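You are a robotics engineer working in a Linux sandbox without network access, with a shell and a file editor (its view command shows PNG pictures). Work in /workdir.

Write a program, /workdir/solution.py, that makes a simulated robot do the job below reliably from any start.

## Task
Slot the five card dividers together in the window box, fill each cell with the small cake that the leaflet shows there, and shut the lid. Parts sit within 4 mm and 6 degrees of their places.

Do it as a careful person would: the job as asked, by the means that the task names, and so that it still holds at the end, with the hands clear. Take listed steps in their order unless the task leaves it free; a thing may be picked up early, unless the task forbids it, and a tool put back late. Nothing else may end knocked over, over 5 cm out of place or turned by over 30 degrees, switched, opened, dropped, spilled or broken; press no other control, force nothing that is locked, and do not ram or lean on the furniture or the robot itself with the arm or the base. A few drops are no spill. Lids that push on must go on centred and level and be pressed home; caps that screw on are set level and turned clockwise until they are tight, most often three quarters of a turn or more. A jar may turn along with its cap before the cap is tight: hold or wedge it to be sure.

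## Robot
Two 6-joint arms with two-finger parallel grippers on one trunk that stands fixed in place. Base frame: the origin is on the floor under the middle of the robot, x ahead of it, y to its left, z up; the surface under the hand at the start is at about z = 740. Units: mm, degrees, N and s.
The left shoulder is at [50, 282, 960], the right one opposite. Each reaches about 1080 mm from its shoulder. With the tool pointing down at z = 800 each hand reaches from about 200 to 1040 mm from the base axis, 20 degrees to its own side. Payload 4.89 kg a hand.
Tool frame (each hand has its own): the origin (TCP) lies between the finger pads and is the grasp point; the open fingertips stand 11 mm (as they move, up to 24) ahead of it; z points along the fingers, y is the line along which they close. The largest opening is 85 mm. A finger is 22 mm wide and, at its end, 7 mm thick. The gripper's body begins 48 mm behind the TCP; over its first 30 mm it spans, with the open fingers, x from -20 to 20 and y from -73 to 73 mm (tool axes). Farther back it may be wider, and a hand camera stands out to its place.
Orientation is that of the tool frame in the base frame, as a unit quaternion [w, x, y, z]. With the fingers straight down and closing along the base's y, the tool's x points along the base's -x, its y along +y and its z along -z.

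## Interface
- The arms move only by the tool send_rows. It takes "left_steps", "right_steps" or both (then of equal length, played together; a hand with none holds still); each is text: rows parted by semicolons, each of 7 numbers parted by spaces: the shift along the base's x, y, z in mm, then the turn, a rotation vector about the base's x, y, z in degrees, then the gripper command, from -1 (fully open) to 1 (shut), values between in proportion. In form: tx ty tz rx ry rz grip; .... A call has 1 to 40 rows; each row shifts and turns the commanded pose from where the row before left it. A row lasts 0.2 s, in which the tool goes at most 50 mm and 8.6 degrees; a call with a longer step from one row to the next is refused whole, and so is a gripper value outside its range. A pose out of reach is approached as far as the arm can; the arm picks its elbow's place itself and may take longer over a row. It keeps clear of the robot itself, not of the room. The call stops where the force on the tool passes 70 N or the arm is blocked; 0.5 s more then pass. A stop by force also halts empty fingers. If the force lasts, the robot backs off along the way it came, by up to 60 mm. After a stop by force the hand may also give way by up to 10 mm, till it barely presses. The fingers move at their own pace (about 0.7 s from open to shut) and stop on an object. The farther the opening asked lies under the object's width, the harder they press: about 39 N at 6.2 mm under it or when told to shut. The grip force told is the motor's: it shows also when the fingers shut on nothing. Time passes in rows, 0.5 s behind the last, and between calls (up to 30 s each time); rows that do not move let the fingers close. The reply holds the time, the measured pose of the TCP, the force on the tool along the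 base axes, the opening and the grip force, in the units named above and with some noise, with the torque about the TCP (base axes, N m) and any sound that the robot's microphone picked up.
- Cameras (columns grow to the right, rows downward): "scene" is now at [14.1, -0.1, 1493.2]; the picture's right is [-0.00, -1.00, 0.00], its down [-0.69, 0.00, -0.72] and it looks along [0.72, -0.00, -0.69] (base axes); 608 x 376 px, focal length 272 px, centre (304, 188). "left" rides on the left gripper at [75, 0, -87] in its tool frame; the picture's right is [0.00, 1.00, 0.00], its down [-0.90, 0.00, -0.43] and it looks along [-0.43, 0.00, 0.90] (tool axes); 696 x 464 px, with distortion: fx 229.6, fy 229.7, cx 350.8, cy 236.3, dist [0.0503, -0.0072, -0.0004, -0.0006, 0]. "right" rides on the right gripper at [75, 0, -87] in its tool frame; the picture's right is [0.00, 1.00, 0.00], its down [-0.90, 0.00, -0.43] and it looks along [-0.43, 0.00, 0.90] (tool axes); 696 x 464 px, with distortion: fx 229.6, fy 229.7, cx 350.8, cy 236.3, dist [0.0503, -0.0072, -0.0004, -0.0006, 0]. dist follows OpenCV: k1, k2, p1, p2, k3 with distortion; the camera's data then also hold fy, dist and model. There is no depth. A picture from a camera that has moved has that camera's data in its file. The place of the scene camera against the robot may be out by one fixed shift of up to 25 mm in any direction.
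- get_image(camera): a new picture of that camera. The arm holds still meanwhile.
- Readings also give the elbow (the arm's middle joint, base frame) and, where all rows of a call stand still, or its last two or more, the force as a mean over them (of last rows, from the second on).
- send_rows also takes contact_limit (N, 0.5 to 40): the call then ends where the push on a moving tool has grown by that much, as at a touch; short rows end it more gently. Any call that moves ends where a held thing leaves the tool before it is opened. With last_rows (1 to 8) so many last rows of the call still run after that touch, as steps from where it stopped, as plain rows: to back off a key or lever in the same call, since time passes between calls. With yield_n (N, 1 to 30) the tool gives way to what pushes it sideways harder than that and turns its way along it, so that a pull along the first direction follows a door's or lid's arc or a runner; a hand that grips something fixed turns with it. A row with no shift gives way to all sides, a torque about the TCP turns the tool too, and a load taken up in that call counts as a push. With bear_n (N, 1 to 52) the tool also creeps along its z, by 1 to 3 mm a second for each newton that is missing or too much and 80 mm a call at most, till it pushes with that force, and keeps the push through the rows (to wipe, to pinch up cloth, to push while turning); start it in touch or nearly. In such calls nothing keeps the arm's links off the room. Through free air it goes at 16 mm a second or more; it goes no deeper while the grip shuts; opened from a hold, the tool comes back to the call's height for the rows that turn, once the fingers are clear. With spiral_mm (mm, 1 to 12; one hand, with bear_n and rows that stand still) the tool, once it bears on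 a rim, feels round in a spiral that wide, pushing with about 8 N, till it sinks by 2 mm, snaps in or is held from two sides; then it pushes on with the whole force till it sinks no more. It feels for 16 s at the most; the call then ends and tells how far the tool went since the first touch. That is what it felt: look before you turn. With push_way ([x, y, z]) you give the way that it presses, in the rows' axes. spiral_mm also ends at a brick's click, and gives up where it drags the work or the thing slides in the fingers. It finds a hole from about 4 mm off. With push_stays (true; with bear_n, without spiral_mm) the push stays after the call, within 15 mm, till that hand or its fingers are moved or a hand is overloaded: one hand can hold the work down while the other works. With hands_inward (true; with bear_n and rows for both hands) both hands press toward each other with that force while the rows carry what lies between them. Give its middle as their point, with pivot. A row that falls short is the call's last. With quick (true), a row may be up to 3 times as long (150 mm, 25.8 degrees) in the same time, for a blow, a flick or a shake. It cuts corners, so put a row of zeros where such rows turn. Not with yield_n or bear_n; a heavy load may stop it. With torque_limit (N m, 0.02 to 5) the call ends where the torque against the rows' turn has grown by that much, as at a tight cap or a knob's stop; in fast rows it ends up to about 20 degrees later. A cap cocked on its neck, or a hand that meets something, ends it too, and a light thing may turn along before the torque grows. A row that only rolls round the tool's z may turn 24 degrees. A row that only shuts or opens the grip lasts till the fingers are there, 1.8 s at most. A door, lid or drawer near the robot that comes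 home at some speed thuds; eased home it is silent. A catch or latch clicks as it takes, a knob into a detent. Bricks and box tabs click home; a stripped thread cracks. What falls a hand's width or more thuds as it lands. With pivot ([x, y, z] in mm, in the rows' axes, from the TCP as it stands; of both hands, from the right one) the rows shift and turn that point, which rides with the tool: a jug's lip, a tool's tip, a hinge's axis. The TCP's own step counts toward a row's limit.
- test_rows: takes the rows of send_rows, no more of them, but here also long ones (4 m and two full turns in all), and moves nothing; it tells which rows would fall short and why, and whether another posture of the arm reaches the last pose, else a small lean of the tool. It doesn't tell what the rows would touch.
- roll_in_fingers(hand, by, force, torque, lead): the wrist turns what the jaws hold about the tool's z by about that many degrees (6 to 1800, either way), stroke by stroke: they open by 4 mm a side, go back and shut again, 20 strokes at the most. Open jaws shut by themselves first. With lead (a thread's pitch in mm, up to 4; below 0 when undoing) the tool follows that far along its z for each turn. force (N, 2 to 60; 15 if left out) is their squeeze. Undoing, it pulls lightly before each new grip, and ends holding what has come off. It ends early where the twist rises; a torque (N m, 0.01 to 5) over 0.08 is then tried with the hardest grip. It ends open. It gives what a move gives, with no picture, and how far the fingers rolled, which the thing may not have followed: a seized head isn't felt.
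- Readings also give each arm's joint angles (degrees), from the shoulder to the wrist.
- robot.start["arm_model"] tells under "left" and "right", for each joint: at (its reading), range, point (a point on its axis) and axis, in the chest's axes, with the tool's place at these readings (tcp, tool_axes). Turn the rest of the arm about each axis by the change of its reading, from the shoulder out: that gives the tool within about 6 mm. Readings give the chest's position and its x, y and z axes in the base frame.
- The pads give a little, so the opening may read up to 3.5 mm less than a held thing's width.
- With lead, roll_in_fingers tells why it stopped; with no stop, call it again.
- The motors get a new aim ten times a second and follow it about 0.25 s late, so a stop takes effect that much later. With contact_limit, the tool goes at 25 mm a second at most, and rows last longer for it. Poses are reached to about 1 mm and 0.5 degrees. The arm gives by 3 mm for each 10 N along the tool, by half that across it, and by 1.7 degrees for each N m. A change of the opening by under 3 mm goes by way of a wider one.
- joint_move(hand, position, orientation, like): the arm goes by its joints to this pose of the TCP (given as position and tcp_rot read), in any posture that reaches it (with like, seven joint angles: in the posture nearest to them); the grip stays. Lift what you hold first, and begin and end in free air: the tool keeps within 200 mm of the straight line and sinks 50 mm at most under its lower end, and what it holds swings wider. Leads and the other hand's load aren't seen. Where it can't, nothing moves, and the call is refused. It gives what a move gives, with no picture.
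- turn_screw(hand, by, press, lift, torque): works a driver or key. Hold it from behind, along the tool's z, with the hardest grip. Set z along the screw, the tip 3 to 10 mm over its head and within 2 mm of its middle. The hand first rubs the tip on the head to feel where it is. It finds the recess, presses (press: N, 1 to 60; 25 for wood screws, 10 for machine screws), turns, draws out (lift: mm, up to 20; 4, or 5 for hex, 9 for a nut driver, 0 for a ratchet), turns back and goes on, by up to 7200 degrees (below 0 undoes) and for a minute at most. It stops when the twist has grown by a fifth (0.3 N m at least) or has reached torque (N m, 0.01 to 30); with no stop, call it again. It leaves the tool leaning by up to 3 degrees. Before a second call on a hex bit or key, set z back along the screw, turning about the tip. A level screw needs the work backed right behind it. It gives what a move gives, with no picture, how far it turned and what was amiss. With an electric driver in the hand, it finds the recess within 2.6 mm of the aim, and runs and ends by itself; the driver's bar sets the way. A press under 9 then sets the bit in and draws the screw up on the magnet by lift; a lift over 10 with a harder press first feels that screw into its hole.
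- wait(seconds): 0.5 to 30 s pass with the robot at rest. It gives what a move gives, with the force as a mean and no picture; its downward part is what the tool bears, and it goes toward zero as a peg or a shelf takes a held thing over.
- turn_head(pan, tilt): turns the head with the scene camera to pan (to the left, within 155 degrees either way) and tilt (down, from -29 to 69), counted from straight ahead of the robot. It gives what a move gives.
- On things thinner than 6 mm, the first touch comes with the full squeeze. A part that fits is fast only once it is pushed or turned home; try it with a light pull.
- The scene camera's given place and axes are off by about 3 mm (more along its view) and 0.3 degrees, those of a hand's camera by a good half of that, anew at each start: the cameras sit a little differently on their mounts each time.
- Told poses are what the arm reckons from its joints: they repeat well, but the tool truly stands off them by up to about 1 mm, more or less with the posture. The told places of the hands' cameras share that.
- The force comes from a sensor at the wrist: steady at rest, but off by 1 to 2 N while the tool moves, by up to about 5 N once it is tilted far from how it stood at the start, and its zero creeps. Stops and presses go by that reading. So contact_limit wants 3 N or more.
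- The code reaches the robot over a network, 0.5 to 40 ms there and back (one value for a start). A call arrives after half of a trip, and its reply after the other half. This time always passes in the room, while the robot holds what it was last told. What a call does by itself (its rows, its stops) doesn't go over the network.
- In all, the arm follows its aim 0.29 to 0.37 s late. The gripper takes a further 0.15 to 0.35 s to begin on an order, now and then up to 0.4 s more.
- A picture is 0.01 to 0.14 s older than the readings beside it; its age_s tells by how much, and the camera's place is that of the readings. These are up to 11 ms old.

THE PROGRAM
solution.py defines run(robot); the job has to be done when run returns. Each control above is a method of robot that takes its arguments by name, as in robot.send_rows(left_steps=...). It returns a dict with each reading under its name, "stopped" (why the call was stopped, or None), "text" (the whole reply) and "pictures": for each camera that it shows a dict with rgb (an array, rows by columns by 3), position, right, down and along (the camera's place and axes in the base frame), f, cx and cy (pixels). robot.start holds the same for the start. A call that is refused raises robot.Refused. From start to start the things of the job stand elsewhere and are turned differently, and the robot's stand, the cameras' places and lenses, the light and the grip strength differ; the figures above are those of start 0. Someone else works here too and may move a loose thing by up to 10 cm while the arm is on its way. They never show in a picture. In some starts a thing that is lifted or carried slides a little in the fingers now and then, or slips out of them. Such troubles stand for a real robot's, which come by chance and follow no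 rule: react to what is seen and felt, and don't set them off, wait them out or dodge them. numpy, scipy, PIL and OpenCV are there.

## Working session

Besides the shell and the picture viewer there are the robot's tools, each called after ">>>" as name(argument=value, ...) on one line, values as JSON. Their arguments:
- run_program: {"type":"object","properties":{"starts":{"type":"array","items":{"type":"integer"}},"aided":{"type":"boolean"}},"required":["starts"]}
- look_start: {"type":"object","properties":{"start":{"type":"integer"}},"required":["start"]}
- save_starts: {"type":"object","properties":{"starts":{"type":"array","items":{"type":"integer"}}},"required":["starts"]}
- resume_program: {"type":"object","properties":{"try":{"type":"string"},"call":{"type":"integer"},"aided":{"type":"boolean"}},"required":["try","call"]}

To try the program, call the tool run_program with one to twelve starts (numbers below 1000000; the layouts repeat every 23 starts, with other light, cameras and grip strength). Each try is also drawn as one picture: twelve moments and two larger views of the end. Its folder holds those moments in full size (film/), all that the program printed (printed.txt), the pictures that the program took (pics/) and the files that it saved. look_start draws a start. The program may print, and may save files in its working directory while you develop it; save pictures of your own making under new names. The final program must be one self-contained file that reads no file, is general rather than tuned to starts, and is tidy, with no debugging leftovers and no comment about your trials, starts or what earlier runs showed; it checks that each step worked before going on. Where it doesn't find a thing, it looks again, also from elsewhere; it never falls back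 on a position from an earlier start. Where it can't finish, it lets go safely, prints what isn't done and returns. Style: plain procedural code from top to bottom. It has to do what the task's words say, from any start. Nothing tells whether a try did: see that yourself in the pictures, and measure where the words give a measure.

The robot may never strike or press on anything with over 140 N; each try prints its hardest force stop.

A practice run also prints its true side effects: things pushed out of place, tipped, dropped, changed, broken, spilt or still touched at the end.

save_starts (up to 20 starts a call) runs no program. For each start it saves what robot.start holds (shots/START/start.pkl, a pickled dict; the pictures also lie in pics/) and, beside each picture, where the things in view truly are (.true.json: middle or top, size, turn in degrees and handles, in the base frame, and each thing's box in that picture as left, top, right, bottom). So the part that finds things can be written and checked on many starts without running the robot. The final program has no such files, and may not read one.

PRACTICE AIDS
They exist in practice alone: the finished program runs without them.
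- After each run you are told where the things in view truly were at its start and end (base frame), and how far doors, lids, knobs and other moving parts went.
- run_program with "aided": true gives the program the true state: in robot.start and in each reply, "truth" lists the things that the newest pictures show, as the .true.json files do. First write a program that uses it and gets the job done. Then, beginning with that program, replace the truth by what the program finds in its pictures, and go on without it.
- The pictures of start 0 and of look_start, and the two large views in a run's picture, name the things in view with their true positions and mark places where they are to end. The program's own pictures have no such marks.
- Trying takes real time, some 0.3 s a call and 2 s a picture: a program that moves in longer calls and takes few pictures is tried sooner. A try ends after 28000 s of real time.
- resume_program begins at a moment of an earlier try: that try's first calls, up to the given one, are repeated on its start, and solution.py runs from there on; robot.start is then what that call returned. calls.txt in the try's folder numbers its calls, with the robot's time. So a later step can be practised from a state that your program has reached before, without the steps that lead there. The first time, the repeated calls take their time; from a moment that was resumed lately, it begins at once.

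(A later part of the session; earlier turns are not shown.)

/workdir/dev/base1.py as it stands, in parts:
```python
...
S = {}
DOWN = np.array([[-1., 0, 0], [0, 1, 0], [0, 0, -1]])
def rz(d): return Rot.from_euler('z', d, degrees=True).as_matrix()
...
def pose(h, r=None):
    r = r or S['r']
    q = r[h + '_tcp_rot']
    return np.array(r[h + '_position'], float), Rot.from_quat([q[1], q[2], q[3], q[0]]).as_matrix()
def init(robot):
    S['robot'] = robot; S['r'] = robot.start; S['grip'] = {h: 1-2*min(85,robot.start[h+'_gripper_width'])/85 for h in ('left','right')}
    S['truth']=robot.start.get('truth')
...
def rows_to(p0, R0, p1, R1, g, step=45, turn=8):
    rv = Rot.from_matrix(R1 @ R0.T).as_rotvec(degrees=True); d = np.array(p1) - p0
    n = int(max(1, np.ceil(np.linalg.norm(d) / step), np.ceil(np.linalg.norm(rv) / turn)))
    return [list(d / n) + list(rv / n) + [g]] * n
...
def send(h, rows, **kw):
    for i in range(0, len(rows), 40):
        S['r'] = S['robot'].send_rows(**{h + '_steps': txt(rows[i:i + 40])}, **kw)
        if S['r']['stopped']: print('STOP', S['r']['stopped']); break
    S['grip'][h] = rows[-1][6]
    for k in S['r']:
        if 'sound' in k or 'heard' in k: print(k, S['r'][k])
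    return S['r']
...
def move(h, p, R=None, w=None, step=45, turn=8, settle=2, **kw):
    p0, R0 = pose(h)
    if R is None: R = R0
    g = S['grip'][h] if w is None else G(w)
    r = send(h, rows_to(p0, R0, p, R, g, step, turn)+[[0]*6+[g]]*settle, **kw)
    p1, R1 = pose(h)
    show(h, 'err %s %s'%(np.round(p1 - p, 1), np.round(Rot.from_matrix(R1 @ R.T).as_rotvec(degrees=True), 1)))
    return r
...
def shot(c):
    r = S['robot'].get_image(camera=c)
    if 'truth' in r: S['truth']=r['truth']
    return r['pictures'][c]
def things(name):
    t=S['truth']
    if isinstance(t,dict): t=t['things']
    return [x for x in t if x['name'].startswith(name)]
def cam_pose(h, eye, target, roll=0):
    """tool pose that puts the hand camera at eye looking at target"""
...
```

```bash
cd /workdir/runs/007_start9; grep -v '^l ' printed.txt | cut -c1-330 | sed 's/err \[[^]]*\] \[[^]]*\]//' | awk '/=====/{n=0} {n++; if (n>8 || /=====/ || /grip/) print}' | head -70; ls pics/*.png
```

```text
===== 0
grip 0 -> 2.4 33.1 t 6.7 F [-0.7, -0.9, -0.2]
grip 0 -> 2.4 33.6 t 7.5 F [0.1, -1.2, 0.1]
[700.    17.45 982.97] [[ 0.    1.    0.  ]
 [ 0.49  0.   -0.87]
 [-0.87  0.   -0.49]]
r  t 30.4 [787.9, -210.1, 930.1] F [0.3, 0.0, -0.2] T [0.01, 0.03, 0.0] w 2.4 32.8
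r  t 33.8 [865.4, -20.3, 929.8] F [0.3, 0.2, 0.2] T [-0.02, 0.03, 0.0] w 2.4 33.0
r  t 35.3 [866.1, -20.3, 842.9] F [0.5, -0.4, -0.5] T [0.07, 0.06, 0.0] w 2.4 33.0
[{'name': 'long divider', 'centre': [866.0, -20.0, 818.0], 'size': [298.0, 3.0, 28.0], 'yaw': -90.0, 'tilt': 0, 'foot_top_z': [803.0, 832.0]}, {'name': 'short divider', 'centre': [713.0, -248.0, 766.0], 'size': [120.0, 3.0, 28.0], 'yaw': 0.0, 'tilt': 0, 'foot_top_z': [752.0, 780.0]}]
r  t 37.0 [866.5, -19.6, 832.9] F [-0.1, -0.1, -0.4] T [0.03, -0.02, 0.01] w 2.4 33.2
r  t 38.7 [865.7, -20.7, 823.1] F [0.5, -0.3, -0.3] T [0.04, 0.07, 0.0] w 2.4 33.0
r  t 40.3 [866.3, -19.8, 812.9] F [0.0, -0.4, 0.2] T [0.06, -0.01, -0.01] w 2.4 33.1
r  t 41.8 [866.4, -19.9, 806.2] F [-0.2, 0.1, -0.3] T [-0.01, -0.04, -0.05] w 2.4 33.1
r  t 43.2 [865.5, -20.0, 799.8] F [0.6, -0.4, -0.2] T [0.07, 0.03, -0.04] w 2.4 32.5
r  t 44.5 [866.2, -19.9, 795.9] F [0.3, -0.3, -0.5] T [0.05, -0.01, 0.07] w 2.4 32.6
r  t 45.7 [866.5, -19.6, 794.3] F [-0.4, -0.9, 3.4] T [0.43, -0.01, 0.04] w 2.4 33.1
grip 14 -> 14.1 0.1 t 47.4 F [0.1, -0.1, -0.3]
r  t 49.3 [866.3, -20.5, 860.0] F [0.3, -0.3, -1.0] T [0.04, 0.04, 0.0] w 14.1 0.1
[([866.0, -20.0, 775.0], -90.0, 0), ([866.0, -19.0, 769.0], -90.0, 0), ([713.0, -248.0, 766.0], 0.0, 0), ([713.0, -286.0, 766.0], 0.0, 0), ([713.0, -324.0, 766.0], 0.0, 0), ([713.0, -362.0, 766.0], 0.0, 0)]
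r  t 50.7 [866.2, -20.2, 929.9] F [0.4, -0.5, -0.2] T [0.09, 0.06, 0.0] w 14.1 0.1
===== 1
grip 0 -> 2.4 33.6 t 58.6 F [0.3, -0.1, 0.1]
grip 0 -> 2.4 32.6 t 59.4 F [0.4, -0.3, -0.1]
[700.   -12.77 981.87] [[ 0.    1.    0.  ]
 [ 0.5   0.   -0.87]
 [-0.87  0.   -0.5 ]]
r  t 81.9 [712.8, -247.9, 929.9] F [0.0, 0.3, -0.5] T [-0.02, -0.01, 0.0] w 2.4 33.1
r  t 83.9 [866.0, -109.4, 929.9] F [0.4, -0.1, -0.1] T [0.03, 0.02, 0.0] w 2.4 32.6
r  t 85.4 [866.5, -110.7, 843.0] F [0.2, 0.4, 0.4] T [-0.04, 0.02, 0.02] w 2.4 32.7
[{'name': 'long divider', 'centre': [866.0, -19.0, 769.0], 'size': [298.0, 3.0, 28.0], 'yaw': -90.0, 'tilt': 0, 'foot_top_z': [755.0, 783.0]}, {'name': 'short divider', 'centre': [866.0, -111.0, 818.0], 'size': [120.0, 3.0, 28.0], 'yaw': 0.0, 'tilt': 0, 'foot_top_z': [804.0, 832.0]}]
STOP stopped in row 4 (right hand): the force on the tool changed by as much as was asked; the commanded pose now lies on the row's line, as far along as the tool got
r  t 86.7 [865.1, -110.0, 836.6] F [0.4, -0.3, 0.5] T [0.05, 0.08, 0.02] w 2.4 33.0
grip 14 -> 14.1 0.0 t 88.0 F [0.5, -0.1, -0.1]
r  t 89.4 [866.2, -109.8, 860.6] F [0.1, -0.2, -0.7] T [0.04, 0.0, -0.01] w 14.1 0.0
[([866.0, -20.0, 775.0], -90.0, 0), ([866.0, -19.0, 769.0], -90.0, 0), ([863.0, -109.0, 790.0], 0.0, 22), ([713.0, -286.0, 766.0], 0.0, 0), ([713.0, -324.0, 766.0], 0.0, 0), ([713.0, -362.0, 766.0], 0.0, 0)]
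r  t 90.9 [865.7, -110.6, 929.7] F [0.5, 0.1, -0.7] T [-0.02, 0.07, 0.0] w 14.1 0.0
===== 2
grip 0 -> 2.4 33.3 t 97.7 F [0.7, 0.0, -0.1]
grip 0 -> 2.4 33.0 t 98.5 F [0.7, -0.4, -0.1]
r  t 104.5 [858.1, -4.6, 929.6] F [0.1, -0.3, 0.2] T [0.04, 0.02, 0.0] w 2.4 33.4
r  t 105.9 [866.1, 10.5, 842.7] F [0.3, -0.5, -0.1] T [0.08, 0.02, 0.0] w 2.4 32.7
[{'name': 'long divider', 'centre': [866.0, -19.0, 769.0], 'size': [298.0, 3.0, 28.0], 'yaw': -90.0, 'tilt': 0, 'foot_top_z': [755.0, 783.0]}, {'name': 'short divider', 'centre': [863.0, -109.0, 790.0], 'size': [120.0, 3.0, 28.0], 'yaw': 0.0, 'tilt': 22, 'foot_top_z': [755.0, 825.0]}]
r  t 107.6 [865.9, 9.4, 832.7] F [0.6, -0.2, 0.5] T [0.04, 0.08, 0.0] w 2.4 32.8
r  t 109.2 [865.8, 10.2, 823.3] F [-0.5, 0.0, -0.5] T [0.01, -0.08, 0.01] w 2.4 33.0
r  t 110.9 [865.9, 9.2, 813.2] F [0.4, -0.2, 0.0] T [0.02, 0.04, 0.0] w 2.4 32.8
r  t 112.5 [866.7, 10.3, 806.8] F [0.2, -0.2, 2.0] T [0.0, 0.02, 0.0] w 2.4 33.3
STOP stopped in row 3 (right hand): the force on the tool changed by as much as was asked; the commanded pose now lies on the row's line, as far along as the tool got
r  t 113.6 [866.8, 10.3, 806.8] F [0.3, 0.0, 1.6] T [0.03, 0.02, 0.0] w 2.4 33.2
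grip 14 -> 14.1 0.1 t 114.8 F [0.1, -0.5, 0.5]
r  t 116.5 [865.9, 9.5, 859.6] F [0.2, -0.2, -0.6] T [0.03, 0.03, -0.01] w 14.1 0.1
[([867.0, -20.0, 775.0], -90.0, 0), ([867.0, -19.0, 769.0], -90.0, 0), ([864.0, -109.0, 790.0], 0.0, 22), ([867.0, 11.0, 769.0], 0.0, 0), ([713.0, -324.0, 766.0], 0.0, 0), ([713.0, -362.0, 766.0], 0.0, 0)]
r  t 117.3 [864.4, 9.1, 881.6] F [0.4, -0.5, -0.6] T [0.06, 0.05, -0.01] w 14.1 0.1
===== 3
grip 0 -> 2.4 33.1 t 124.9 F [0.1, -0.8, -0.3]
grip 0 -> 2.4 33.4 t 125.7 F [0.1, -0.9, -0.3]
r  t 131.7 [866.5, -50.3, 929.4] F [0.2, -0.3, -0.5] T [0.04, 0.02, 0.01] w 2.4 33.3
r  t 133.1 [866.4, -50.3, 843.2] F [0.8, 0.1, -0.2] T [-0.01, 0.09, 0.01] w 2.4 33.1
[{'name': 'long divider', 'centre': [867.0, -19.0, 769.0], 'size': [298.0, 3.0, 28.0], 'yaw': -90.0, 'tilt': 0, 'foot_top_z': [755.0, 783.0]}, {'name': 'short divider', 'centre': [864.0, -109.0, 790.0], 'size': [120.0, 3.0, 28.0], 'yaw': 0.0, 'tilt': 22, 'foot_top_z': [755.0, 825.0]}]
r  t 134.8 [866.1, -50.3, 832.7] F [-0.1, -0.4, -0.2] T [0.05, -0.01, 0.0] w 2.4 33.3
r  t 136.4 [865.9, -49.4, 823.1] F [0.4, -0.7, -0.2] T [0.12, 0.04, 0.01] w 2.4 33.1
r  t 138.1 [865.8, -50.2, 812.8] F [0.0, -0.2, 0.2] T [0.03, -0.01, 0.01] w 2.4 33.5
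r  t 139.5 [866.0, -50.1, 806.8] F [0.3, -0.1, -0.1] T [0.03, 0.02, 0.01] w 2.4 33.0
STOP stopped in row 3 (right hand): the force on the tool changed by as much as was asked; the commanded pose now lies on the row's line, as far along as the tool got
r  t 140.6 [866.1, -50.1, 806.6] F [0.2, -0.1, 0.7] T [-0.02, 0.03, 0.0] w 2.4 32.9
grip 14 -> 14.1 0.2 t 142.2 F [0.3, 0.0, -0.1]
r  t 143.9 [866.3, -50.1, 860.0] F [0.8, -0.5, -0.9] T [0.07, 0.11, -0.01] w 14.1 0.0
[([866.0, -20.0, 775.0], -90.0, 0), ([866.0, -20.0, 769.0], -90.0, 0), ([863.0, -109.0, 790.0], 0.0, 22), ([866.0, 11.0, 769.0], 0.0, 0), ([866.0, -49.0, 769.0], 0.0, 0), ([713.0, -362.0, 766.0], 0.0, 0)]
r  t 145.3 [865.3, -50.0, 929.8] F [0.2, -0.9, -0.7] T [0.15, 0.04, -0.01] w 14.1 0.2
pics/000_left.png
pics/000_right.png
pics/000_scene.png
pics/003_right.png
pics/009_right.png
pics/017_left.png
pics/027_right.png
pics/037_right.png
pics/040_right.png
pics/045_right.png
pics/051_right.png
pics/059_left.png
pics/068_right.png
pics/070_right.png
pics/074_right.png
pics/088_right.png
pics/095_right.png
pics/098_right.png
pics/112_right.png
pics/119_right.png
pics/122_right.png
```

```bash
cd /workdir; python3 -c "
from PIL import Image
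W=Image.new('RGB',(1392,1392))
for i,n in enumerate(['017_left','059_left','009_right','051_right','027_right','112_right']):
    W.paste(Image.open(f'runs/007_start9/pics/{n}.png'),((i%2)*696,(i//2)*464))
W.save('pics/a.png')
"
```

```text
(no output)
```

View /workdir/pics/a.png

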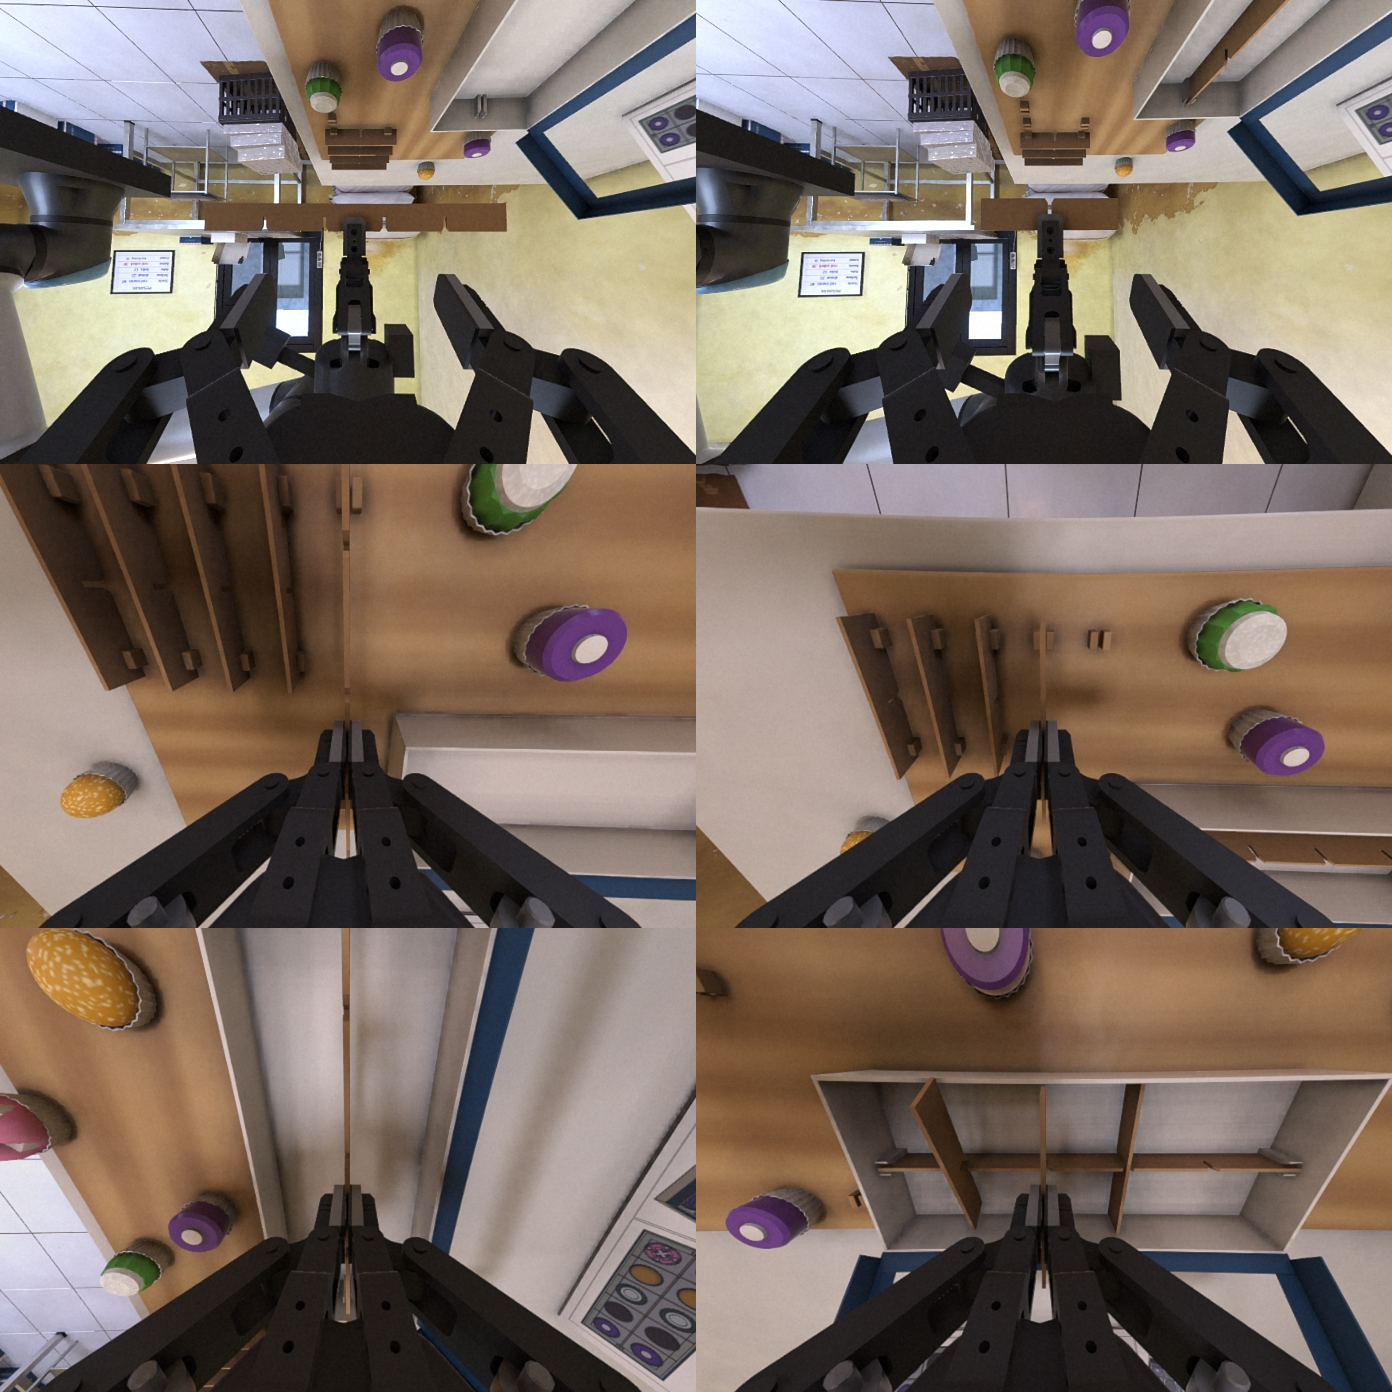

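```bash
cd /workdir; cat > dev/vt.py <<'EOF'
import numpy as np, cv2, json
np.set_printoptions(suppress=True, precision=2, linewidth=160)
def load(path):
    path=path.replace('.png','')
    d=json.load(open(path+'.json'))
    for k in ('position','right','down','along','dist'):
        if k in d: d[k]=np.array(d[k],float)
    d['rgb']=cv2.imread(path+'.png')[:,:,::-1].copy()
    return d
def proj(c,P):
    P=np.asarray(P,float)-c['position']
    z=P@c['along']; x=P@c['right']/z; y=P@c['down']/z
    if 'dist' in c:
        k1,k2,p1,p2,k3=c['dist']; r2=x*x+y*y; s=1+r2*(k1+r2*(k2+r2*k3))
        x,y=x*s+2*p1*x*y+p2*(r2+2*x*x),y*s+p1*(r2+2*y*y)+2*p2*x*y
    return np.stack([c['f']*x+c['cx'],c.get('fy',c['f'])*y+c['cy']],-1)
def rect(c,o,u,v,ur,vr,s=4,grid=10,gain=1):
    a=np.arange(ur[0],ur[1],1/s); b=np.arange(vr[0],vr[1],1/s)
    P=np.array(o,float)+a[None,:,None]*np.array(u,float)+b[:,None,None]*np.array(v,float)
    m=proj(c,P).astype(np.float32)
    im=cv2.remap(c['rgb'],m[...,0],m[...,1],cv2.INTER_CUBIC)
    im=np.clip(im*float(gain),0,255).astype(np.uint8)
    if grid:
        for x in np.arange(np.ceil(ur[0]/grid)*grid,ur[1],grid):
            for y in np.arange(np.ceil(vr[0]/grid)*grid,vr[1],grid):
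                cv2.circle(im,(int(round((x-ur[0])*s)),int(round((y-vr[0])*s))),1,(255,0,0) if x==0 or y==0 else (0,255,255),-1)
    return im
def save(im,name='pics/a.png'): cv2.imwrite('/workdir/'+name,np.ascontiguousarray(im[:,:,::-1]))
def stack(ims,cols=1):
    h=max(i.shape[0] for i in ims); w=max(i.shape[1] for i in ims)
    if cols==1:
        return np.vstack([np.pad(i,((0,4),(0,w-i.shape[1]),(0,0))) for i in ims])
    ims=[np.pad(i,((0,h-i.shape[0]+2),(0,w-i.shape[1]+2),(0,0))) for i in ims]
    while len(ims)%cols: ims.append(np.zeros_like(ims[0]))
    return np.vstack([np.hstack(ims[i:i+cols]) for i in range(0,len(ims),cols)])
EOF
python3 - <<'EOF'
import sys; sys.path.insert(0,'dev')
from vt import *
a=rect(load('runs/007_start9/pics/017_left'),[700,-100,925],[1,0,0],[0,0,-1],(-160,160),(-25,25),5,gain=1.5)
b=rect(load('runs/007_start9/pics/059_left'),[700,-100,925],[1,0,0],[0,0,-1],(-80,80),(-25,25),5,gain=1.5)
c=rect(load('runs/004_start9/pics/022_right'),[866,-20,798],[0,1,0],[1,0,0],(-160,160),(-75,75),5,gain=1.2)
save(stack([a,b,c]))
EOF
```

```text
(no output)
```

View /workdir/pics/a.png

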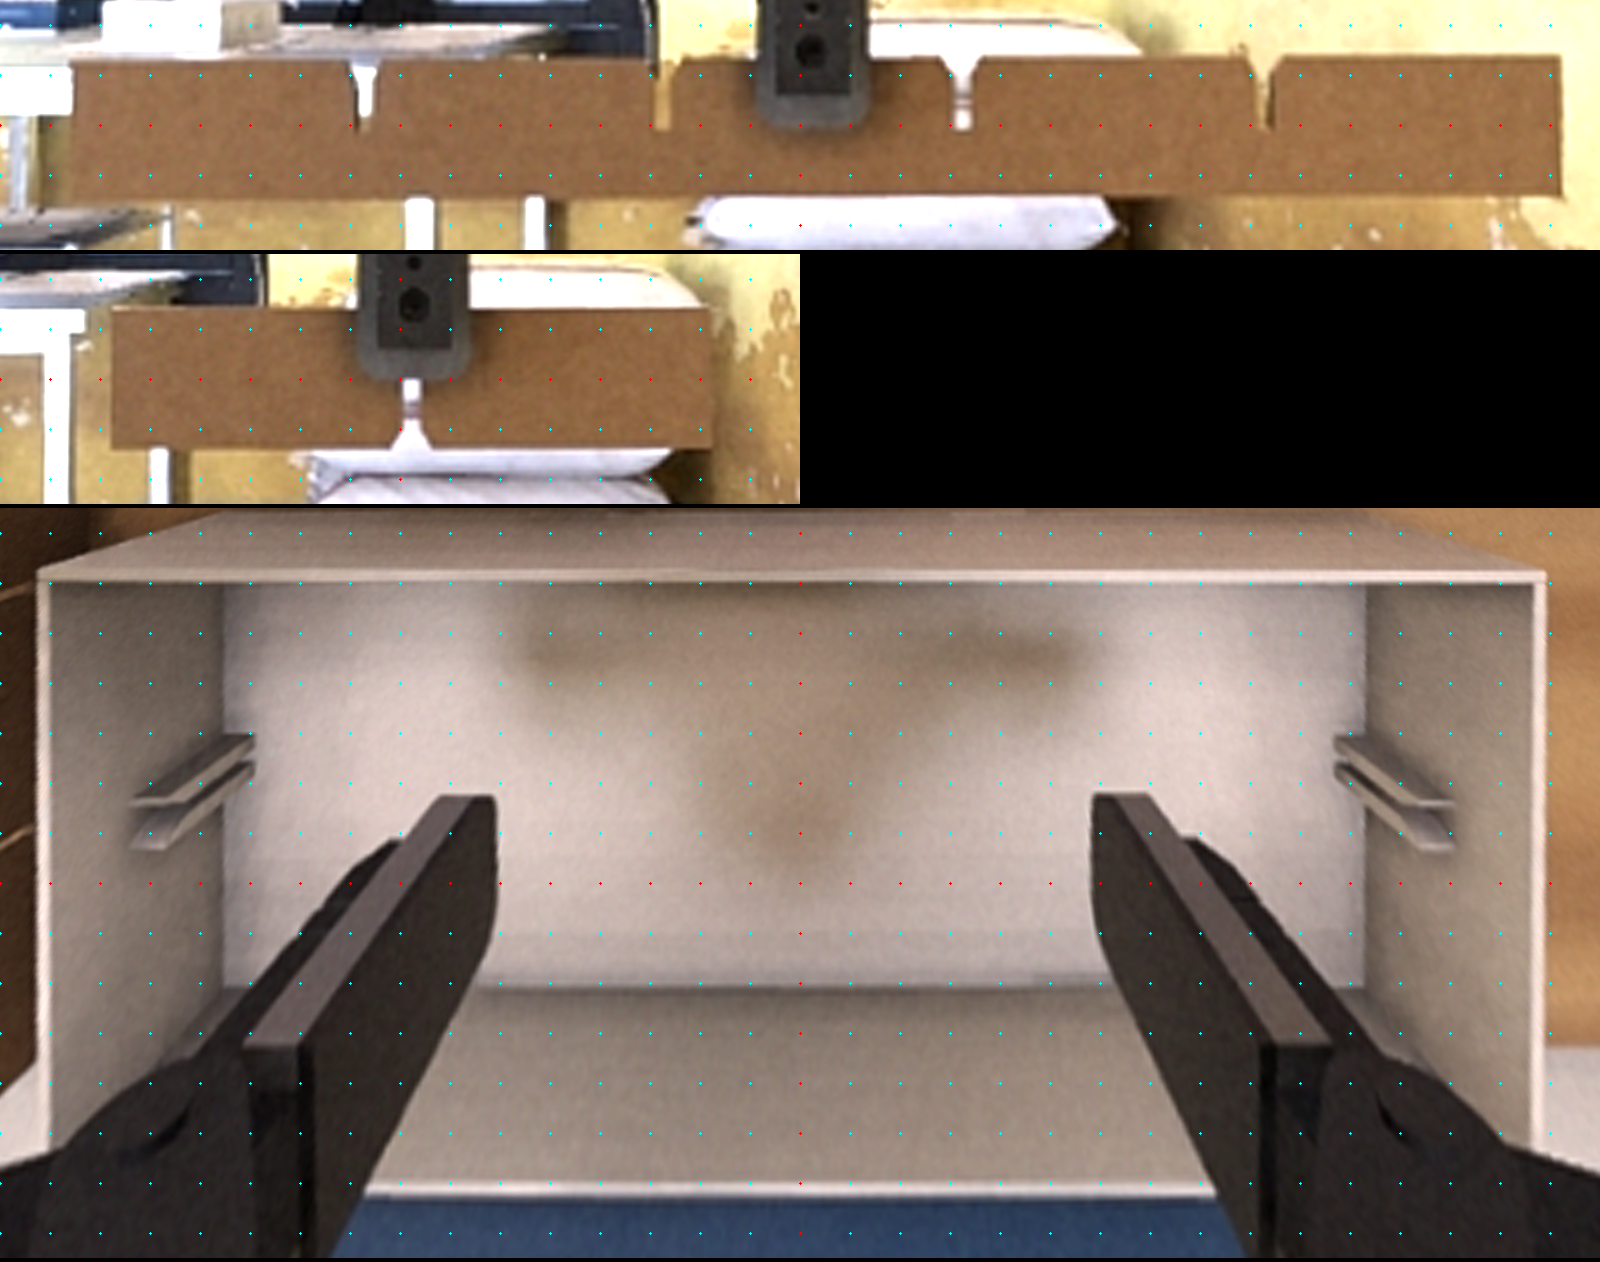

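```bash
cd /workdir
cat > solution.py <<'EOF'
import sys; sys.path.insert(0,'/workdir/dev')
from base1 import *
def run(robot):
    sys.stdout=open('log.txt','w',buffering=1)
    init(robot)
    h='right'
    p0,R0=pose(h)
    # repeatability of readings, commanded pose tracking
    cmd=p0.copy(); Rc=R0
    def mv(p,R=DOWN,n=2):
        nonlocal cmd,Rc
        send(h,rows_to(cmd,Rc,p,R,-1)+[[0]*6+[-1]]*n); cmd=np.array(p,float); Rc=R
        q,Q=pose(h); print('mv',p,n,q-cmd,Rot.from_matrix(Q@R.T).as_rotvec(degrees=True))
    mv([700,-150,950]); 
    for i in range(4): mv([700,-150,950],n=0)
    for i in range(3): S['r']=robot.wait(seconds=0.5); print(pose(h)[0], robot.get_image(camera=h)['pictures'][h]['position'])
    mv([700,-150,900],n=0); mv([700,-150,900],n=0);mv([800,-150,900],n=0);mv([800,-150,900],n=0);mv([800,-150,895],n=0);mv([800.5,-150,895],n=0);mv([801,-150,895],n=0);mv([801.5,-150,895],n=0)
    mv([600,-150,950])
    p,R=cam_pose('right',np.array([540,100,900.]),[839,160,850],0)
    mv([600,0,1000],R)
    mv(p,R)
    shot(h)
    h='left'
    Rb=rz(-4); B=np.array([839,100,0.])
    def W(y,z): return B+Rb@np.array([0,y,z])
    R=Rb@DOWN
    move(h,W(180,1000),R,0)
    move(h,W(180,900),R,0)
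    for y in (125,105,85,65,45,25):
        move(h,W(y,900),step=5)
        shot('right')
        move(h,W(y+25,900),step=5); S['r']=robot.wait(seconds=1)
        shot('right'); print([x for x in things('window')])
    move(h,W(25,1000))
    shot('right'); shot('left')
EOF
```

```text
(no output)
```

>>> run_program(starts=[19], aided=true)

```text
start 19: the program ran to its end; ended at 68 s after 58 calls; force stops 0; side effects: none; picture: runs/008_start19/film.png
truly, at the start (base frame, mm): window box middle [839.0, 100.0, 775.0], turned -4.0 degrees; long divider middle [788.0, -110.0, 766.0], turned 0.0 degrees; short divider middle [713.0, -148.0, 766.0], turned 0.0 degrees; short divider middle [713.0, -186.0, 766.0], turned 0.0 degrees; short divider middle [713.0, -224.0, 766.0], turned 0.0 degrees; short divider middle [713.0, -262.0, 766.0], turned 0.0 degrees; steamed cake middle [701.0, 303.0, 771.0], turned -10.0 degrees; steamed cake middle [917.0, 460.0, 759.0], turned -1.0 degrees; sesame ball middle [784.0, -348.0, 759.0], turned 157.0 degrees; sesame ball middle [804.0, 427.0, 771.0], turned -42.0 degrees; coconut cake middle [947.0, 388.0, 771.0], turned -32.0 degrees; coconut cake middle [908.0, -152.0, 771.0], turned 96.0 degrees; chocolate cake middle [733.0, 461.0, 759.0], turned 89.0 degrees; chocolate cake middle [786.0, -17.0, 771.0], turned 83.0 degrees; yam cake middle [979.0, -282.0, 759.0], turned -72.0 degrees; yam cake middle [983.0, -129.0, 759.0], turned 39.0 degrees
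truly, at the end (base frame, mm): window box middle [830.0, -9.0, 775.0], turned -5.0 degrees; long divider middle [788.0, -111.0, 766.0], turned 0.0 degrees; short divider middle [713.0, -148.0, 766.0], turned 0.0 degrees; short divider middle [713.0, -186.0, 766.0], turned 0.0 degrees; short divider middle [713.0, -224.0, 766.0], turned 0.0 degrees; short divider middle [713.0, -262.0, 766.0], turned 0.0 degrees; steamed cake middle [701.0, 303.0, 771.0], turned -10.0 degrees; steamed cake middle [917.0, 460.0, 759.0], turned -1.0 degrees; sesame ball middle [784.0, -348.0, 759.0], turned 157.0 degrees; sesame ball middle [804.0, 427.0, 771.0], turned -42.0 degrees; coconut cake middle [947.0, 388.0, 771.0], turned -32.0 degrees; coconut cake middle [908.0, -152.0, 771.0], turned 96.0 degrees; chocolate cake middle [733.0, 461.0, 759.0], turned 89.0 degrees; chocolate cake middle [777.0, -89.0, 771.0], turned 74.0 degrees; yam cake middle [979.0, -282.0, 759.0], turned -72.0 degrees; yam cake middle [983.0, -129.0, 759.0], turned 39.0 degrees
```

```bash
cd /workdir/runs/008_start19; cut -c1-200 log.txt | sed 's/err \[[^]]*\] \[[^]]*\]//' | head -45; python3 - <<'EOF'
import sys,glob; sys.path.insert(0,'/workdir/dev')
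from vt import *
f=sorted(glob.glob('pics/*right.png'))[4:]
save(stack([load(x)['rgb'][::-1,::-1][170:420,200:500] for x in f],5))
EOF
```

```text
mv [700, -150, 950] 2 [ 0.4  0.1 -0.2] [ 0.    0.   -0.11]
mv [700, -150, 950] 0 [ 0.3  0.2 -0.1] [ 0.    0.   -0.11]
mv [700, -150, 950] 0 [ 0.3  0.2 -0.1] [ 0.    0.   -0.11]
mv [700, -150, 950] 0 [ 0.3  0.2 -0.1] [ 0.    0.   -0.11]
mv [700, -150, 950] 0 [ 0.3  0.2 -0.1] [ 0.    0.   -0.11]
[ 700.3 -149.8  949.9] [ 626.5 -149.4 1038.2]
[ 700.3 -149.8  949.9] [ 626.5 -149.4 1038.2]
[ 700.3 -149.8  949.9] [ 626.5 -149.4 1038.2]
mv [700, -150, 900] 0 [ 0.6  0.2 -0.3] [ 0.    0.   -0.11]
mv [700, -150, 900] 0 [ 0.6  0.2 -0.2] [ 0.    0.   -0.11]
mv [800, -150, 900] 0 [-0.3  0.3 -0.4] [0.   0.11 0.  ]
mv [800, -150, 900] 0 [-0.2  0.2 -0.3] [ 0.    0.   -0.11]
mv [800, -150, 895] 0 [-0.2  0.1 -0.3] [ 0.    0.   -0.11]
mv [800.5, -150, 895] 0 [ 0.2  0.1 -0.5] [ 0.    0.   -0.11]
mv [801, -150, 895] 0 [-0.3  0.1 -0.6] [ 0.    0.   -0.11]
mv [801.5, -150, 895] 0 [0.3 0.  0. ] [ 0.    0.   -0.11]
mv [600, -150, 950] 2 [ 0.2 -0.3 -0.1] [ 0.11 -0.11 -0.11]
mv [600, 0, 1000] 2 [-0.4  0.5 -0.5] [-0.18  0.19  0.36]
mv [652.01 122.48 911.91] 2 [-0.31  0.42 -1.01] [-0.23  0.18  0.21]
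l  t 24.3 [851.6, 279.0, 999.5] F [0.1, -0.1, -0.4] T [0.0, 0.01, -0.02] w 0.0 18.6
l  t 25.9 [851.5, 280.0, 900.3] F [0.7, -0.1, 0.0] T [0.01, 0.1, 0.0] w 0.0 18.6
l  t 29.4 [847.9, 224.5, 901.9] F [1.1, 1.3, 3.5] T [-0.03, 0.12, 0.01] w 0.0 18.1
l  t 31.6 [849.3, 250.5, 898.4] F [0.3, -0.6, 0.1] T [0.07, 0.03, -0.01] w 0.0 18.9
[{'name': 'window box', 'centre': [839.0, 91.0, 775.0], 'size': [305.0, 127.0, 46.0], 'yaw': -4.0, 'tilt': 0, 'foot_top_z': [752.0, 798.0]}]
l  t 36.2 [846.6, 204.1, 901.6] F [-0.4, 1.5, 2.3] T [-0.08, -0.01, -0.02] w 0.0 18.4
l  t 38.4 [847.7, 229.9, 898.8] F [0.9, -0.3, -0.2] T [0.03, 0.11, -0.01] w 0.0 17.8
[{'name': 'window box', 'centre': [837.0, 71.0, 775.0], 'size': [305.0, 127.0, 46.0], 'yaw': -4.0, 'tilt': 0, 'foot_top_z': [752.0, 798.0]}]
l  t 43.0 [844.6, 185.4, 900.6] F [1.0, 1.4, 2.9] T [-0.05, 0.13, 0.0] w 0.0 17.8
l  t 45.1 [846.8, 208.8, 899.2] F [1.3, -0.1, -0.2] T [0.02, 0.17, 0.0] w 0.0 18.1
[{'name': 'window box', 'centre': [835.0, 49.0, 775.0], 'size': [305.0, 127.0, 46.0], 'yaw': -4.0, 'tilt': 0, 'foot_top_z': [752.0, 798.0]}]
l  t 49.5 [843.7, 165.4, 901.4] F [0.4, 1.6, 2.8] T [-0.11, 0.08, -0.02] w 0.0 18.0
l  t 51.5 [844.7, 189.2, 898.8] F [0.2, -0.8, -0.3] T [0.11, 0.02, -0.01] w 0.0 18.3
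[{'name': 'window box', 'centre': [834.0, 31.0, 775.0], 'size': [305.0, 127.0, 46.0], 'yaw': -4.0, 'tilt': 0, 'foot_top_z': [752.0, 798.0]}]
l  t 55.9 [842.4, 145.8, 900.0] F [0.5, 1.9, 3.3] T [-0.07, 0.11, -0.01] w 0.0 18.0
l  t 57.9 [843.5, 169.7, 899.5] F [0.4, 0.0, -0.1] T [0.03, 0.05, 0.0] w 0.0 18.1
[{'name': 'window box', 'centre': [832.0, 9.0, 775.0], 'size': [305.0, 127.0, 46.0], 'yaw': -5.0, 'tilt': 0, 'foot_top_z': [752.0, 798.0]}]
l  t 62.3 [840.7, 124.6, 901.8] F [0.3, 1.8, 3.2] T [-0.07, 0.12, -0.01] w 0.0 17.8
l  t 64.5 [842.7, 149.6, 898.9] F [0.2, -0.1, -0.2] T [0.03, 0.02, 0.0] w 0.0 17.9
[{'name': 'window box', 'centre': [830.0, -9.0, 775.0], 'size': [305.0, 127.0, 46.0], 'yaw': -5.0, 'tilt': 0, 'foot_top_z': [752.0, 798.0]}]
l  t 67.7 [840.2, 124.9, 999.8] F [0.6, 0.1, -0.5] T [0.0, 0.09, -0.03] w 0.0 18.4
```

View /workdir/pics/a.png

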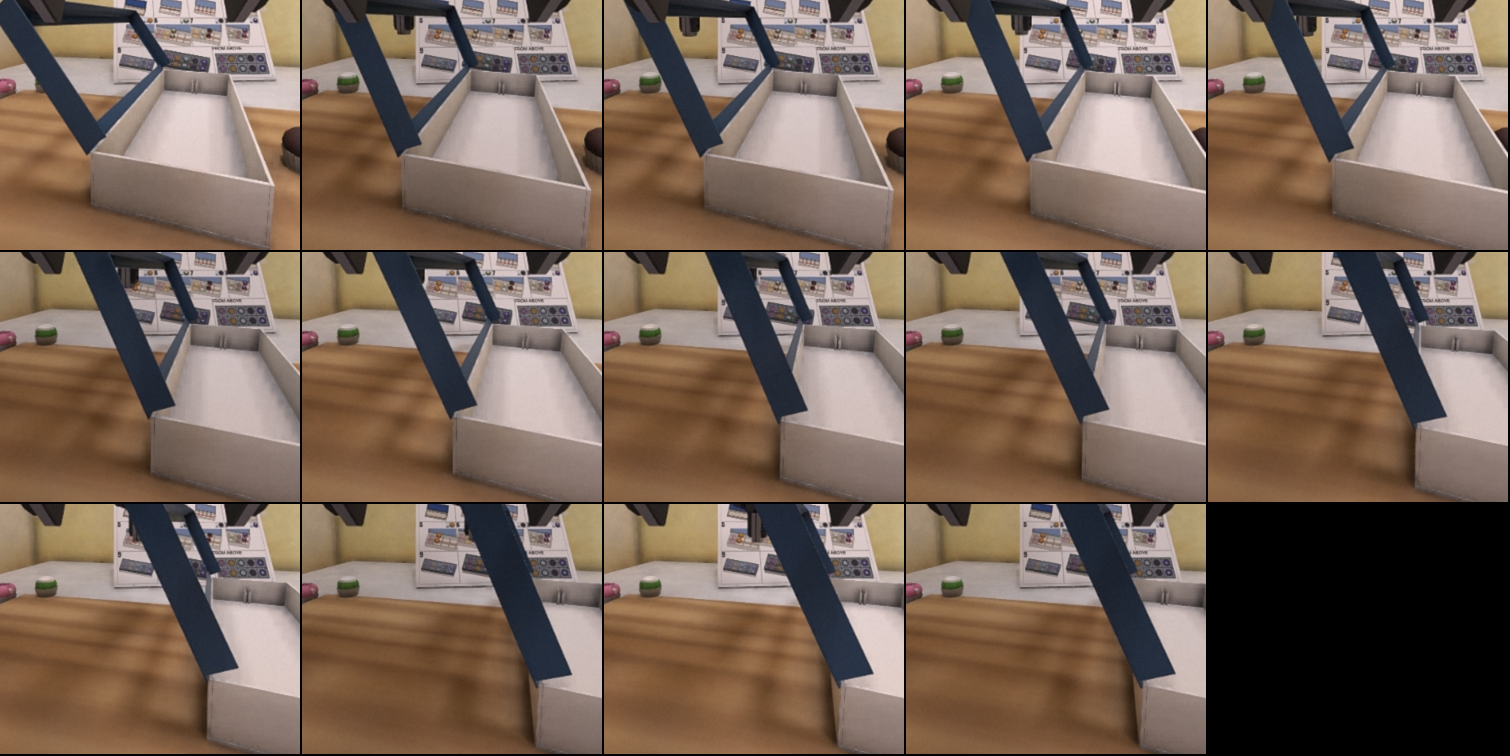

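```bash
cd /workdir; python3 - <<'EOF'
import sys,pickle; sys.path.insert(0,'dev')
from vt import *
from scipy.spatial.transform import Rotation as Rot
Ct=np.array([[0,1,0],[-0.9026,0,-0.4305],[-0.4305,0,0.9026]]).T
ims=[]
for s in range(8):
    d=pickle.load(open(f'shots/{s}/start.pkl','rb'))
    o=''
    for h in ('left','right'):
        q=d[h+'_tcp_rot']; R=Rot.from_quat([q[1],q[2],q[3],q[0]]).as_matrix(); c=d['pictures'][h]
        C=np.array([c['right'],c['down'],c['along']]).T
        o+=f" {h} {R.T@(c['position']-d[h+'_position'])} {Rot.from_matrix(R.T@C@Ct.T).as_rotvec(degrees=True)} {c['f']} {c['cx']} {c['cy']}"
        g=c['rgb'].astype(float).mean(2)
        ims.append(cv2.resize(c['rgb'][260:290,235:285],None,fx=4,fy=4,interpolation=cv2.INTER_NEAREST))
    print(s,o)
save(stack(ims[0::2]+ims[1::2],8))
EOF
```

```text
0  left [ 75.3   -0.27 -86.5 ] [-0.08  0.    0.02] 229.6 350.8 236.3 right [ 76.68  -0.15 -88.15] [-0.07 -0.03 -0.  ] 229.6 350.8 236.3
1  left [ 75.17   0.35 -86.75] [ 0.1   0.01 -0.02] 229.6 350.8 236.3 right [ 74.23   0.83 -88.15] [ 0.1   0.09 -0.08] 229.6 350.8 236.3
2  left [ 74.73  -0.28 -86.45] [ 0.08 -0.01  0.07] 229.6 350.8 236.3 right [ 75.7  -0.8 -88.3] [ 0.02 -0.04  0.13] 229.6 350.8 236.3
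3  left [ 75.3   0.  -86.7] [0.03 0.03 0.04] 229.6 350.8 236.3 right [ 75.9    1.02 -88.3 ] [-0.04  0.03  0.03] 229.6 350.8 236.3
4  left [ 75.2   0.2 -86.7] [0.03 0.03 0.11] 229.6 350.8 236.3 right [ 75.6    1.62 -88.4 ] [0.06 0.04 0.1 ] 229.6 350.8 236.3
5  left [ 74.83   0.   -86.65] [0.02 0.   0.02] 229.6 350.8 236.3 right [ 74.1   -1.08 -88.1 ] [-0.03 -0.07  0.04] 229.6 350.8 236.3
6  left [ 75.2   0.2 -86.8] [0.09 0.04 0.07] 229.6 350.8 236.3 right [ 74.67   1.33 -87.95] [0.11 0.08 0.02] 229.6 350.8 236.3
7  left [ 74.77   0.1  -86.45] [ 0.08 -0.07  0.05] 229.6 350.8 236.3 right [ 74.    -1.45 -88.3 ] [ 0.06 -0.03  0.13] 229.6 350.8 236.3
```

View /workdir/pics/a.png

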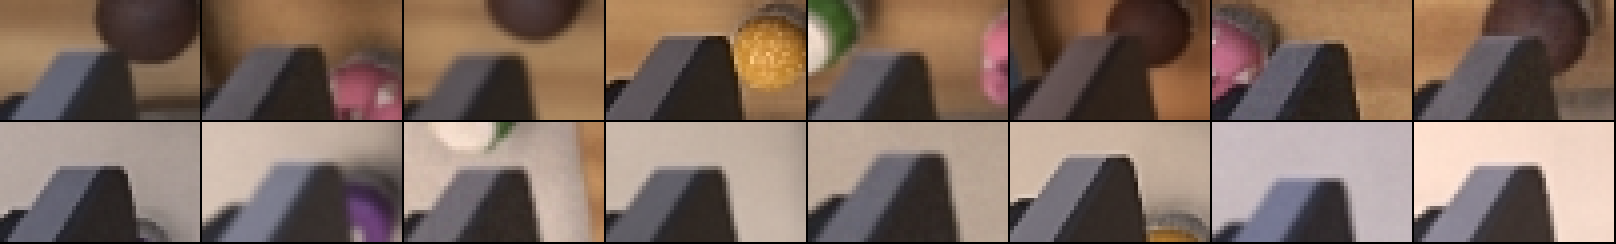

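```bash
cd /workdir
cat > solution.py <<'EOF'
import sys; sys.path.insert(0,'/workdir/dev')
from base1 import *
def run(robot):
    sys.stdout=open('log.txt','w',buffering=1)
    init(robot)
    h='right'
    p,R=cam_pose('right',np.array([500,130,880.]),[839,160,890],0)
    move(h,[560,0,1000],R)
    move(h,p,R)
    shot(h)
    h='left'
    Rb=rz(-4); B=np.array([839,100,0.])
    def W(y,z): return B+Rb@np.array([0,y,z])
    R=Rb@rz(180-30)@DOWN
    move(h,W(180,1000),Rb@DOWN,70)
    R=Rb@DOWN
    def at(a,off=0): return W(63.5+131*np.cos(np.radians(180-a))-35+off,799+131*np.sin(np.radians(a))+3)
    move(h,at(127,12)+[0,0,50],R,70)
    move(h,at(127,12),R,70,step=10)
    shot('right')
    prev=127
    for a in (127,120,112,104,96,88,80,70,60,50,40,30,20,10):
        if a<=50:
            tgt=at(a)+Rb@np.array([0,10,8])
        else: tgt=at(a)
        move(h,tgt,step=4); print(a)
        shot('right'); print([(x['centre'],x['yaw']) for x in things('window')])
        if a in (112,80,50,20):
            move(h,tgt+Rb@np.array([0,8,0 if a>60 else 10]),step=4); shot('right')
    move(h,W(25,1000))
    shot('right'); shot('left')
EOF
```

```text
(no output)
```

>>> run_program(starts=[19], aided=true)

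```text
start 19: the program ran to its end; ended at 50 s after 46 calls; force stops 0; side effects: none; picture: runs/009_start19/film.png
truly, at the start (base frame, mm): window box middle [839.0, 100.0, 775.0], turned -4.0 degrees; long divider middle [788.0, -110.0, 766.0], turned 0.0 degrees; short divider middle [713.0, -148.0, 766.0], turned 0.0 degrees; short divider middle [713.0, -186.0, 766.0], turned 0.0 degrees; short divider middle [713.0, -224.0, 766.0], turned 0.0 degrees; short divider middle [713.0, -262.0, 766.0], turned 0.0 degrees; steamed cake middle [701.0, 303.0, 771.0], turned -10.0 degrees; steamed cake middle [917.0, 460.0, 759.0], turned -1.0 degrees; sesame ball middle [784.0, -348.0, 759.0], turned 157.0 degrees; sesame ball middle [804.0, 427.0, 771.0], turned -42.0 degrees; coconut cake middle [947.0, 388.0, 771.0], turned -32.0 degrees; coconut cake middle [908.0, -152.0, 771.0], turned 96.0 degrees; chocolate cake middle [733.0, 461.0, 759.0], turned 89.0 degrees; chocolate cake middle [786.0, -17.0, 771.0], turned 83.0 degrees; yam cake middle [979.0, -282.0, 759.0], turned -72.0 degrees; yam cake middle [983.0, -129.0, 759.0], turned 39.0 degrees
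truly, at the end (base frame, mm): window box middle [839.0, 96.0, 775.0], turned -4.0 degrees; long divider middle [788.0, -110.0, 766.0], turned 0.0 degrees; short divider middle [713.0, -148.0, 766.0], turned 0.0 degrees; short divider middle [713.0, -186.0, 766.0], turned 0.0 degrees; short divider middle [713.0, -224.0, 766.0], turned 0.0 degrees; short divider middle [713.0, -262.0, 766.0], turned 0.0 degrees; steamed cake middle [701.0, 303.0, 771.0], turned -10.0 degrees; steamed cake middle [917.0, 460.0, 759.0], turned -1.0 degrees; sesame ball middle [784.0, -348.0, 759.0], turned 157.0 degrees; sesame ball middle [804.0, 427.0, 771.0], turned -42.0 degrees; coconut cake middle [947.0, 388.0, 771.0], turned -32.0 degrees; coconut cake middle [908.0, -152.0, 771.0], turned 96.0 degrees; chocolate cake middle [733.0, 461.0, 759.0], turned 89.0 degrees; chocolate cake middle [786.0, -17.0, 771.0], turned 83.0 degrees; yam cake middle [979.0, -282.0, 759.0], turned -72.0 degrees; yam cake middle [983.0, -129.0, 759.0], turned 39.0 degrees
```

```bash
cd /workdir/runs/009_start19; cut -c1-200 log.txt | sed 's/err \[[^]]*\] \[[^]]*\]//; s/ T .*//' | tr '\n' ' ' | sed 's/ l  t/\nl/g'; python3 - <<'EOF'
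import sys,glob; sys.path.insert(0,'/workdir/dev')
from vt import *
f=sorted(glob.glob('pics/*right.png'))[1:]
save(stack([load(x)['rgb'][::-1,::-1][170:400,230:480] for x in f],7))
EOF
```

```text
r  t 2.9 [560.1, 0.2, 999.6] F [0.1, -1.2, -2.3] r  t 4.7 [608.7, 139.9, 913.4] F [0.4, -1.4, -2.2]
l 7.0 [851.5, 279.3, 999.7] F [0.2, 0.7, 0.1]
l 8.4 [847.2, 219.2, 956.8] F [0.0, 0.1, 0.4]
l 10.6 [847.6, 219.1, 906.5] F [0.6, -0.3, 0.1]
l 12.5 [846.0, 207.3, 906.8] F [0.1, -0.3, 0.2] 127 [([839.0, 100.0, 775.0], -4.0)]
l 14.5 [846.0, 193.7, 915.0] F [0.2, 0.4, -0.1] 120 [([839.0, 99.0, 775.0], -4.0)]
l 16.6 [844.2, 177.4, 923.1] F [0.0, 0.8, -0.1] 112 [([839.0, 98.0, 775.0], -4.0)]
l 18.2 [845.0, 185.5, 924.2] F [0.3, -0.4, -0.4]
l 20.7 [842.7, 159.6, 928.6] F [0.6, 0.7, -0.4] 104 [([839.0, 98.0, 775.0], -4.0)]
l 22.7 [842.0, 142.4, 932.1] F [0.0, 0.4, -0.1] 96 [([839.0, 98.0, 775.0], -4.0)]
l 24.8 [840.8, 124.3, 933.5] F [0.4, 0.7, -0.6] 88 [([839.0, 98.0, 775.0], -4.0)]
l 26.8 [839.3, 105.8, 930.7] F [0.4, -0.4, -0.4] 80 [([839.0, 98.0, 775.0], -4.0)]
l 28.3 [840.0, 113.8, 930.9] F [0.4, -0.2, 0.1]
l 30.9 [837.2, 83.2, 925.3] F [0.3, 0.6, -0.1] 70 [([839.0, 98.0, 775.0], -4.0)]
l 33.2 [836.8, 62.4, 915.3] F [0.1, 0.4, 0.2] 60 [([839.0, 98.0, 775.0], -4.0)]
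l 34.9 [835.6, 54.3, 910.6] F [0.3, 0.5, -0.3] 50 [([839.0, 98.0, 775.0], -4.0)]
l 36.7 [836.4, 63.0, 921.0] F [0.2, -0.4, 0.3]
l 39.8 [834.6, 37.7, 893.5] F [0.9, -0.1, 0.4] 40 [([839.0, 98.0, 775.0], -4.0)]
l 42.0 [834.1, 25.0, 875.5] F [0.3, 0.2, 0.6] 30 [([839.0, 98.0, 775.0], -4.0)]
l 44.3 [832.8, 15.6, 854.9] F [-0.1, 0.1, 0.8] 20 [([839.0, 98.0, 775.0], -4.0)]
l 46.1 [833.5, 23.8, 864.6] F [0.4, -0.1, 0.0]
l 48.4 [832.8, 12.7, 842.3] F [0.3, 0.3, 0.4] 10 [([839.0, 96.0, 775.0], -4.0)]
l 50.4 [840.5, 125.3, 999.7] F [0.7, 0.1, -0.1] 
```

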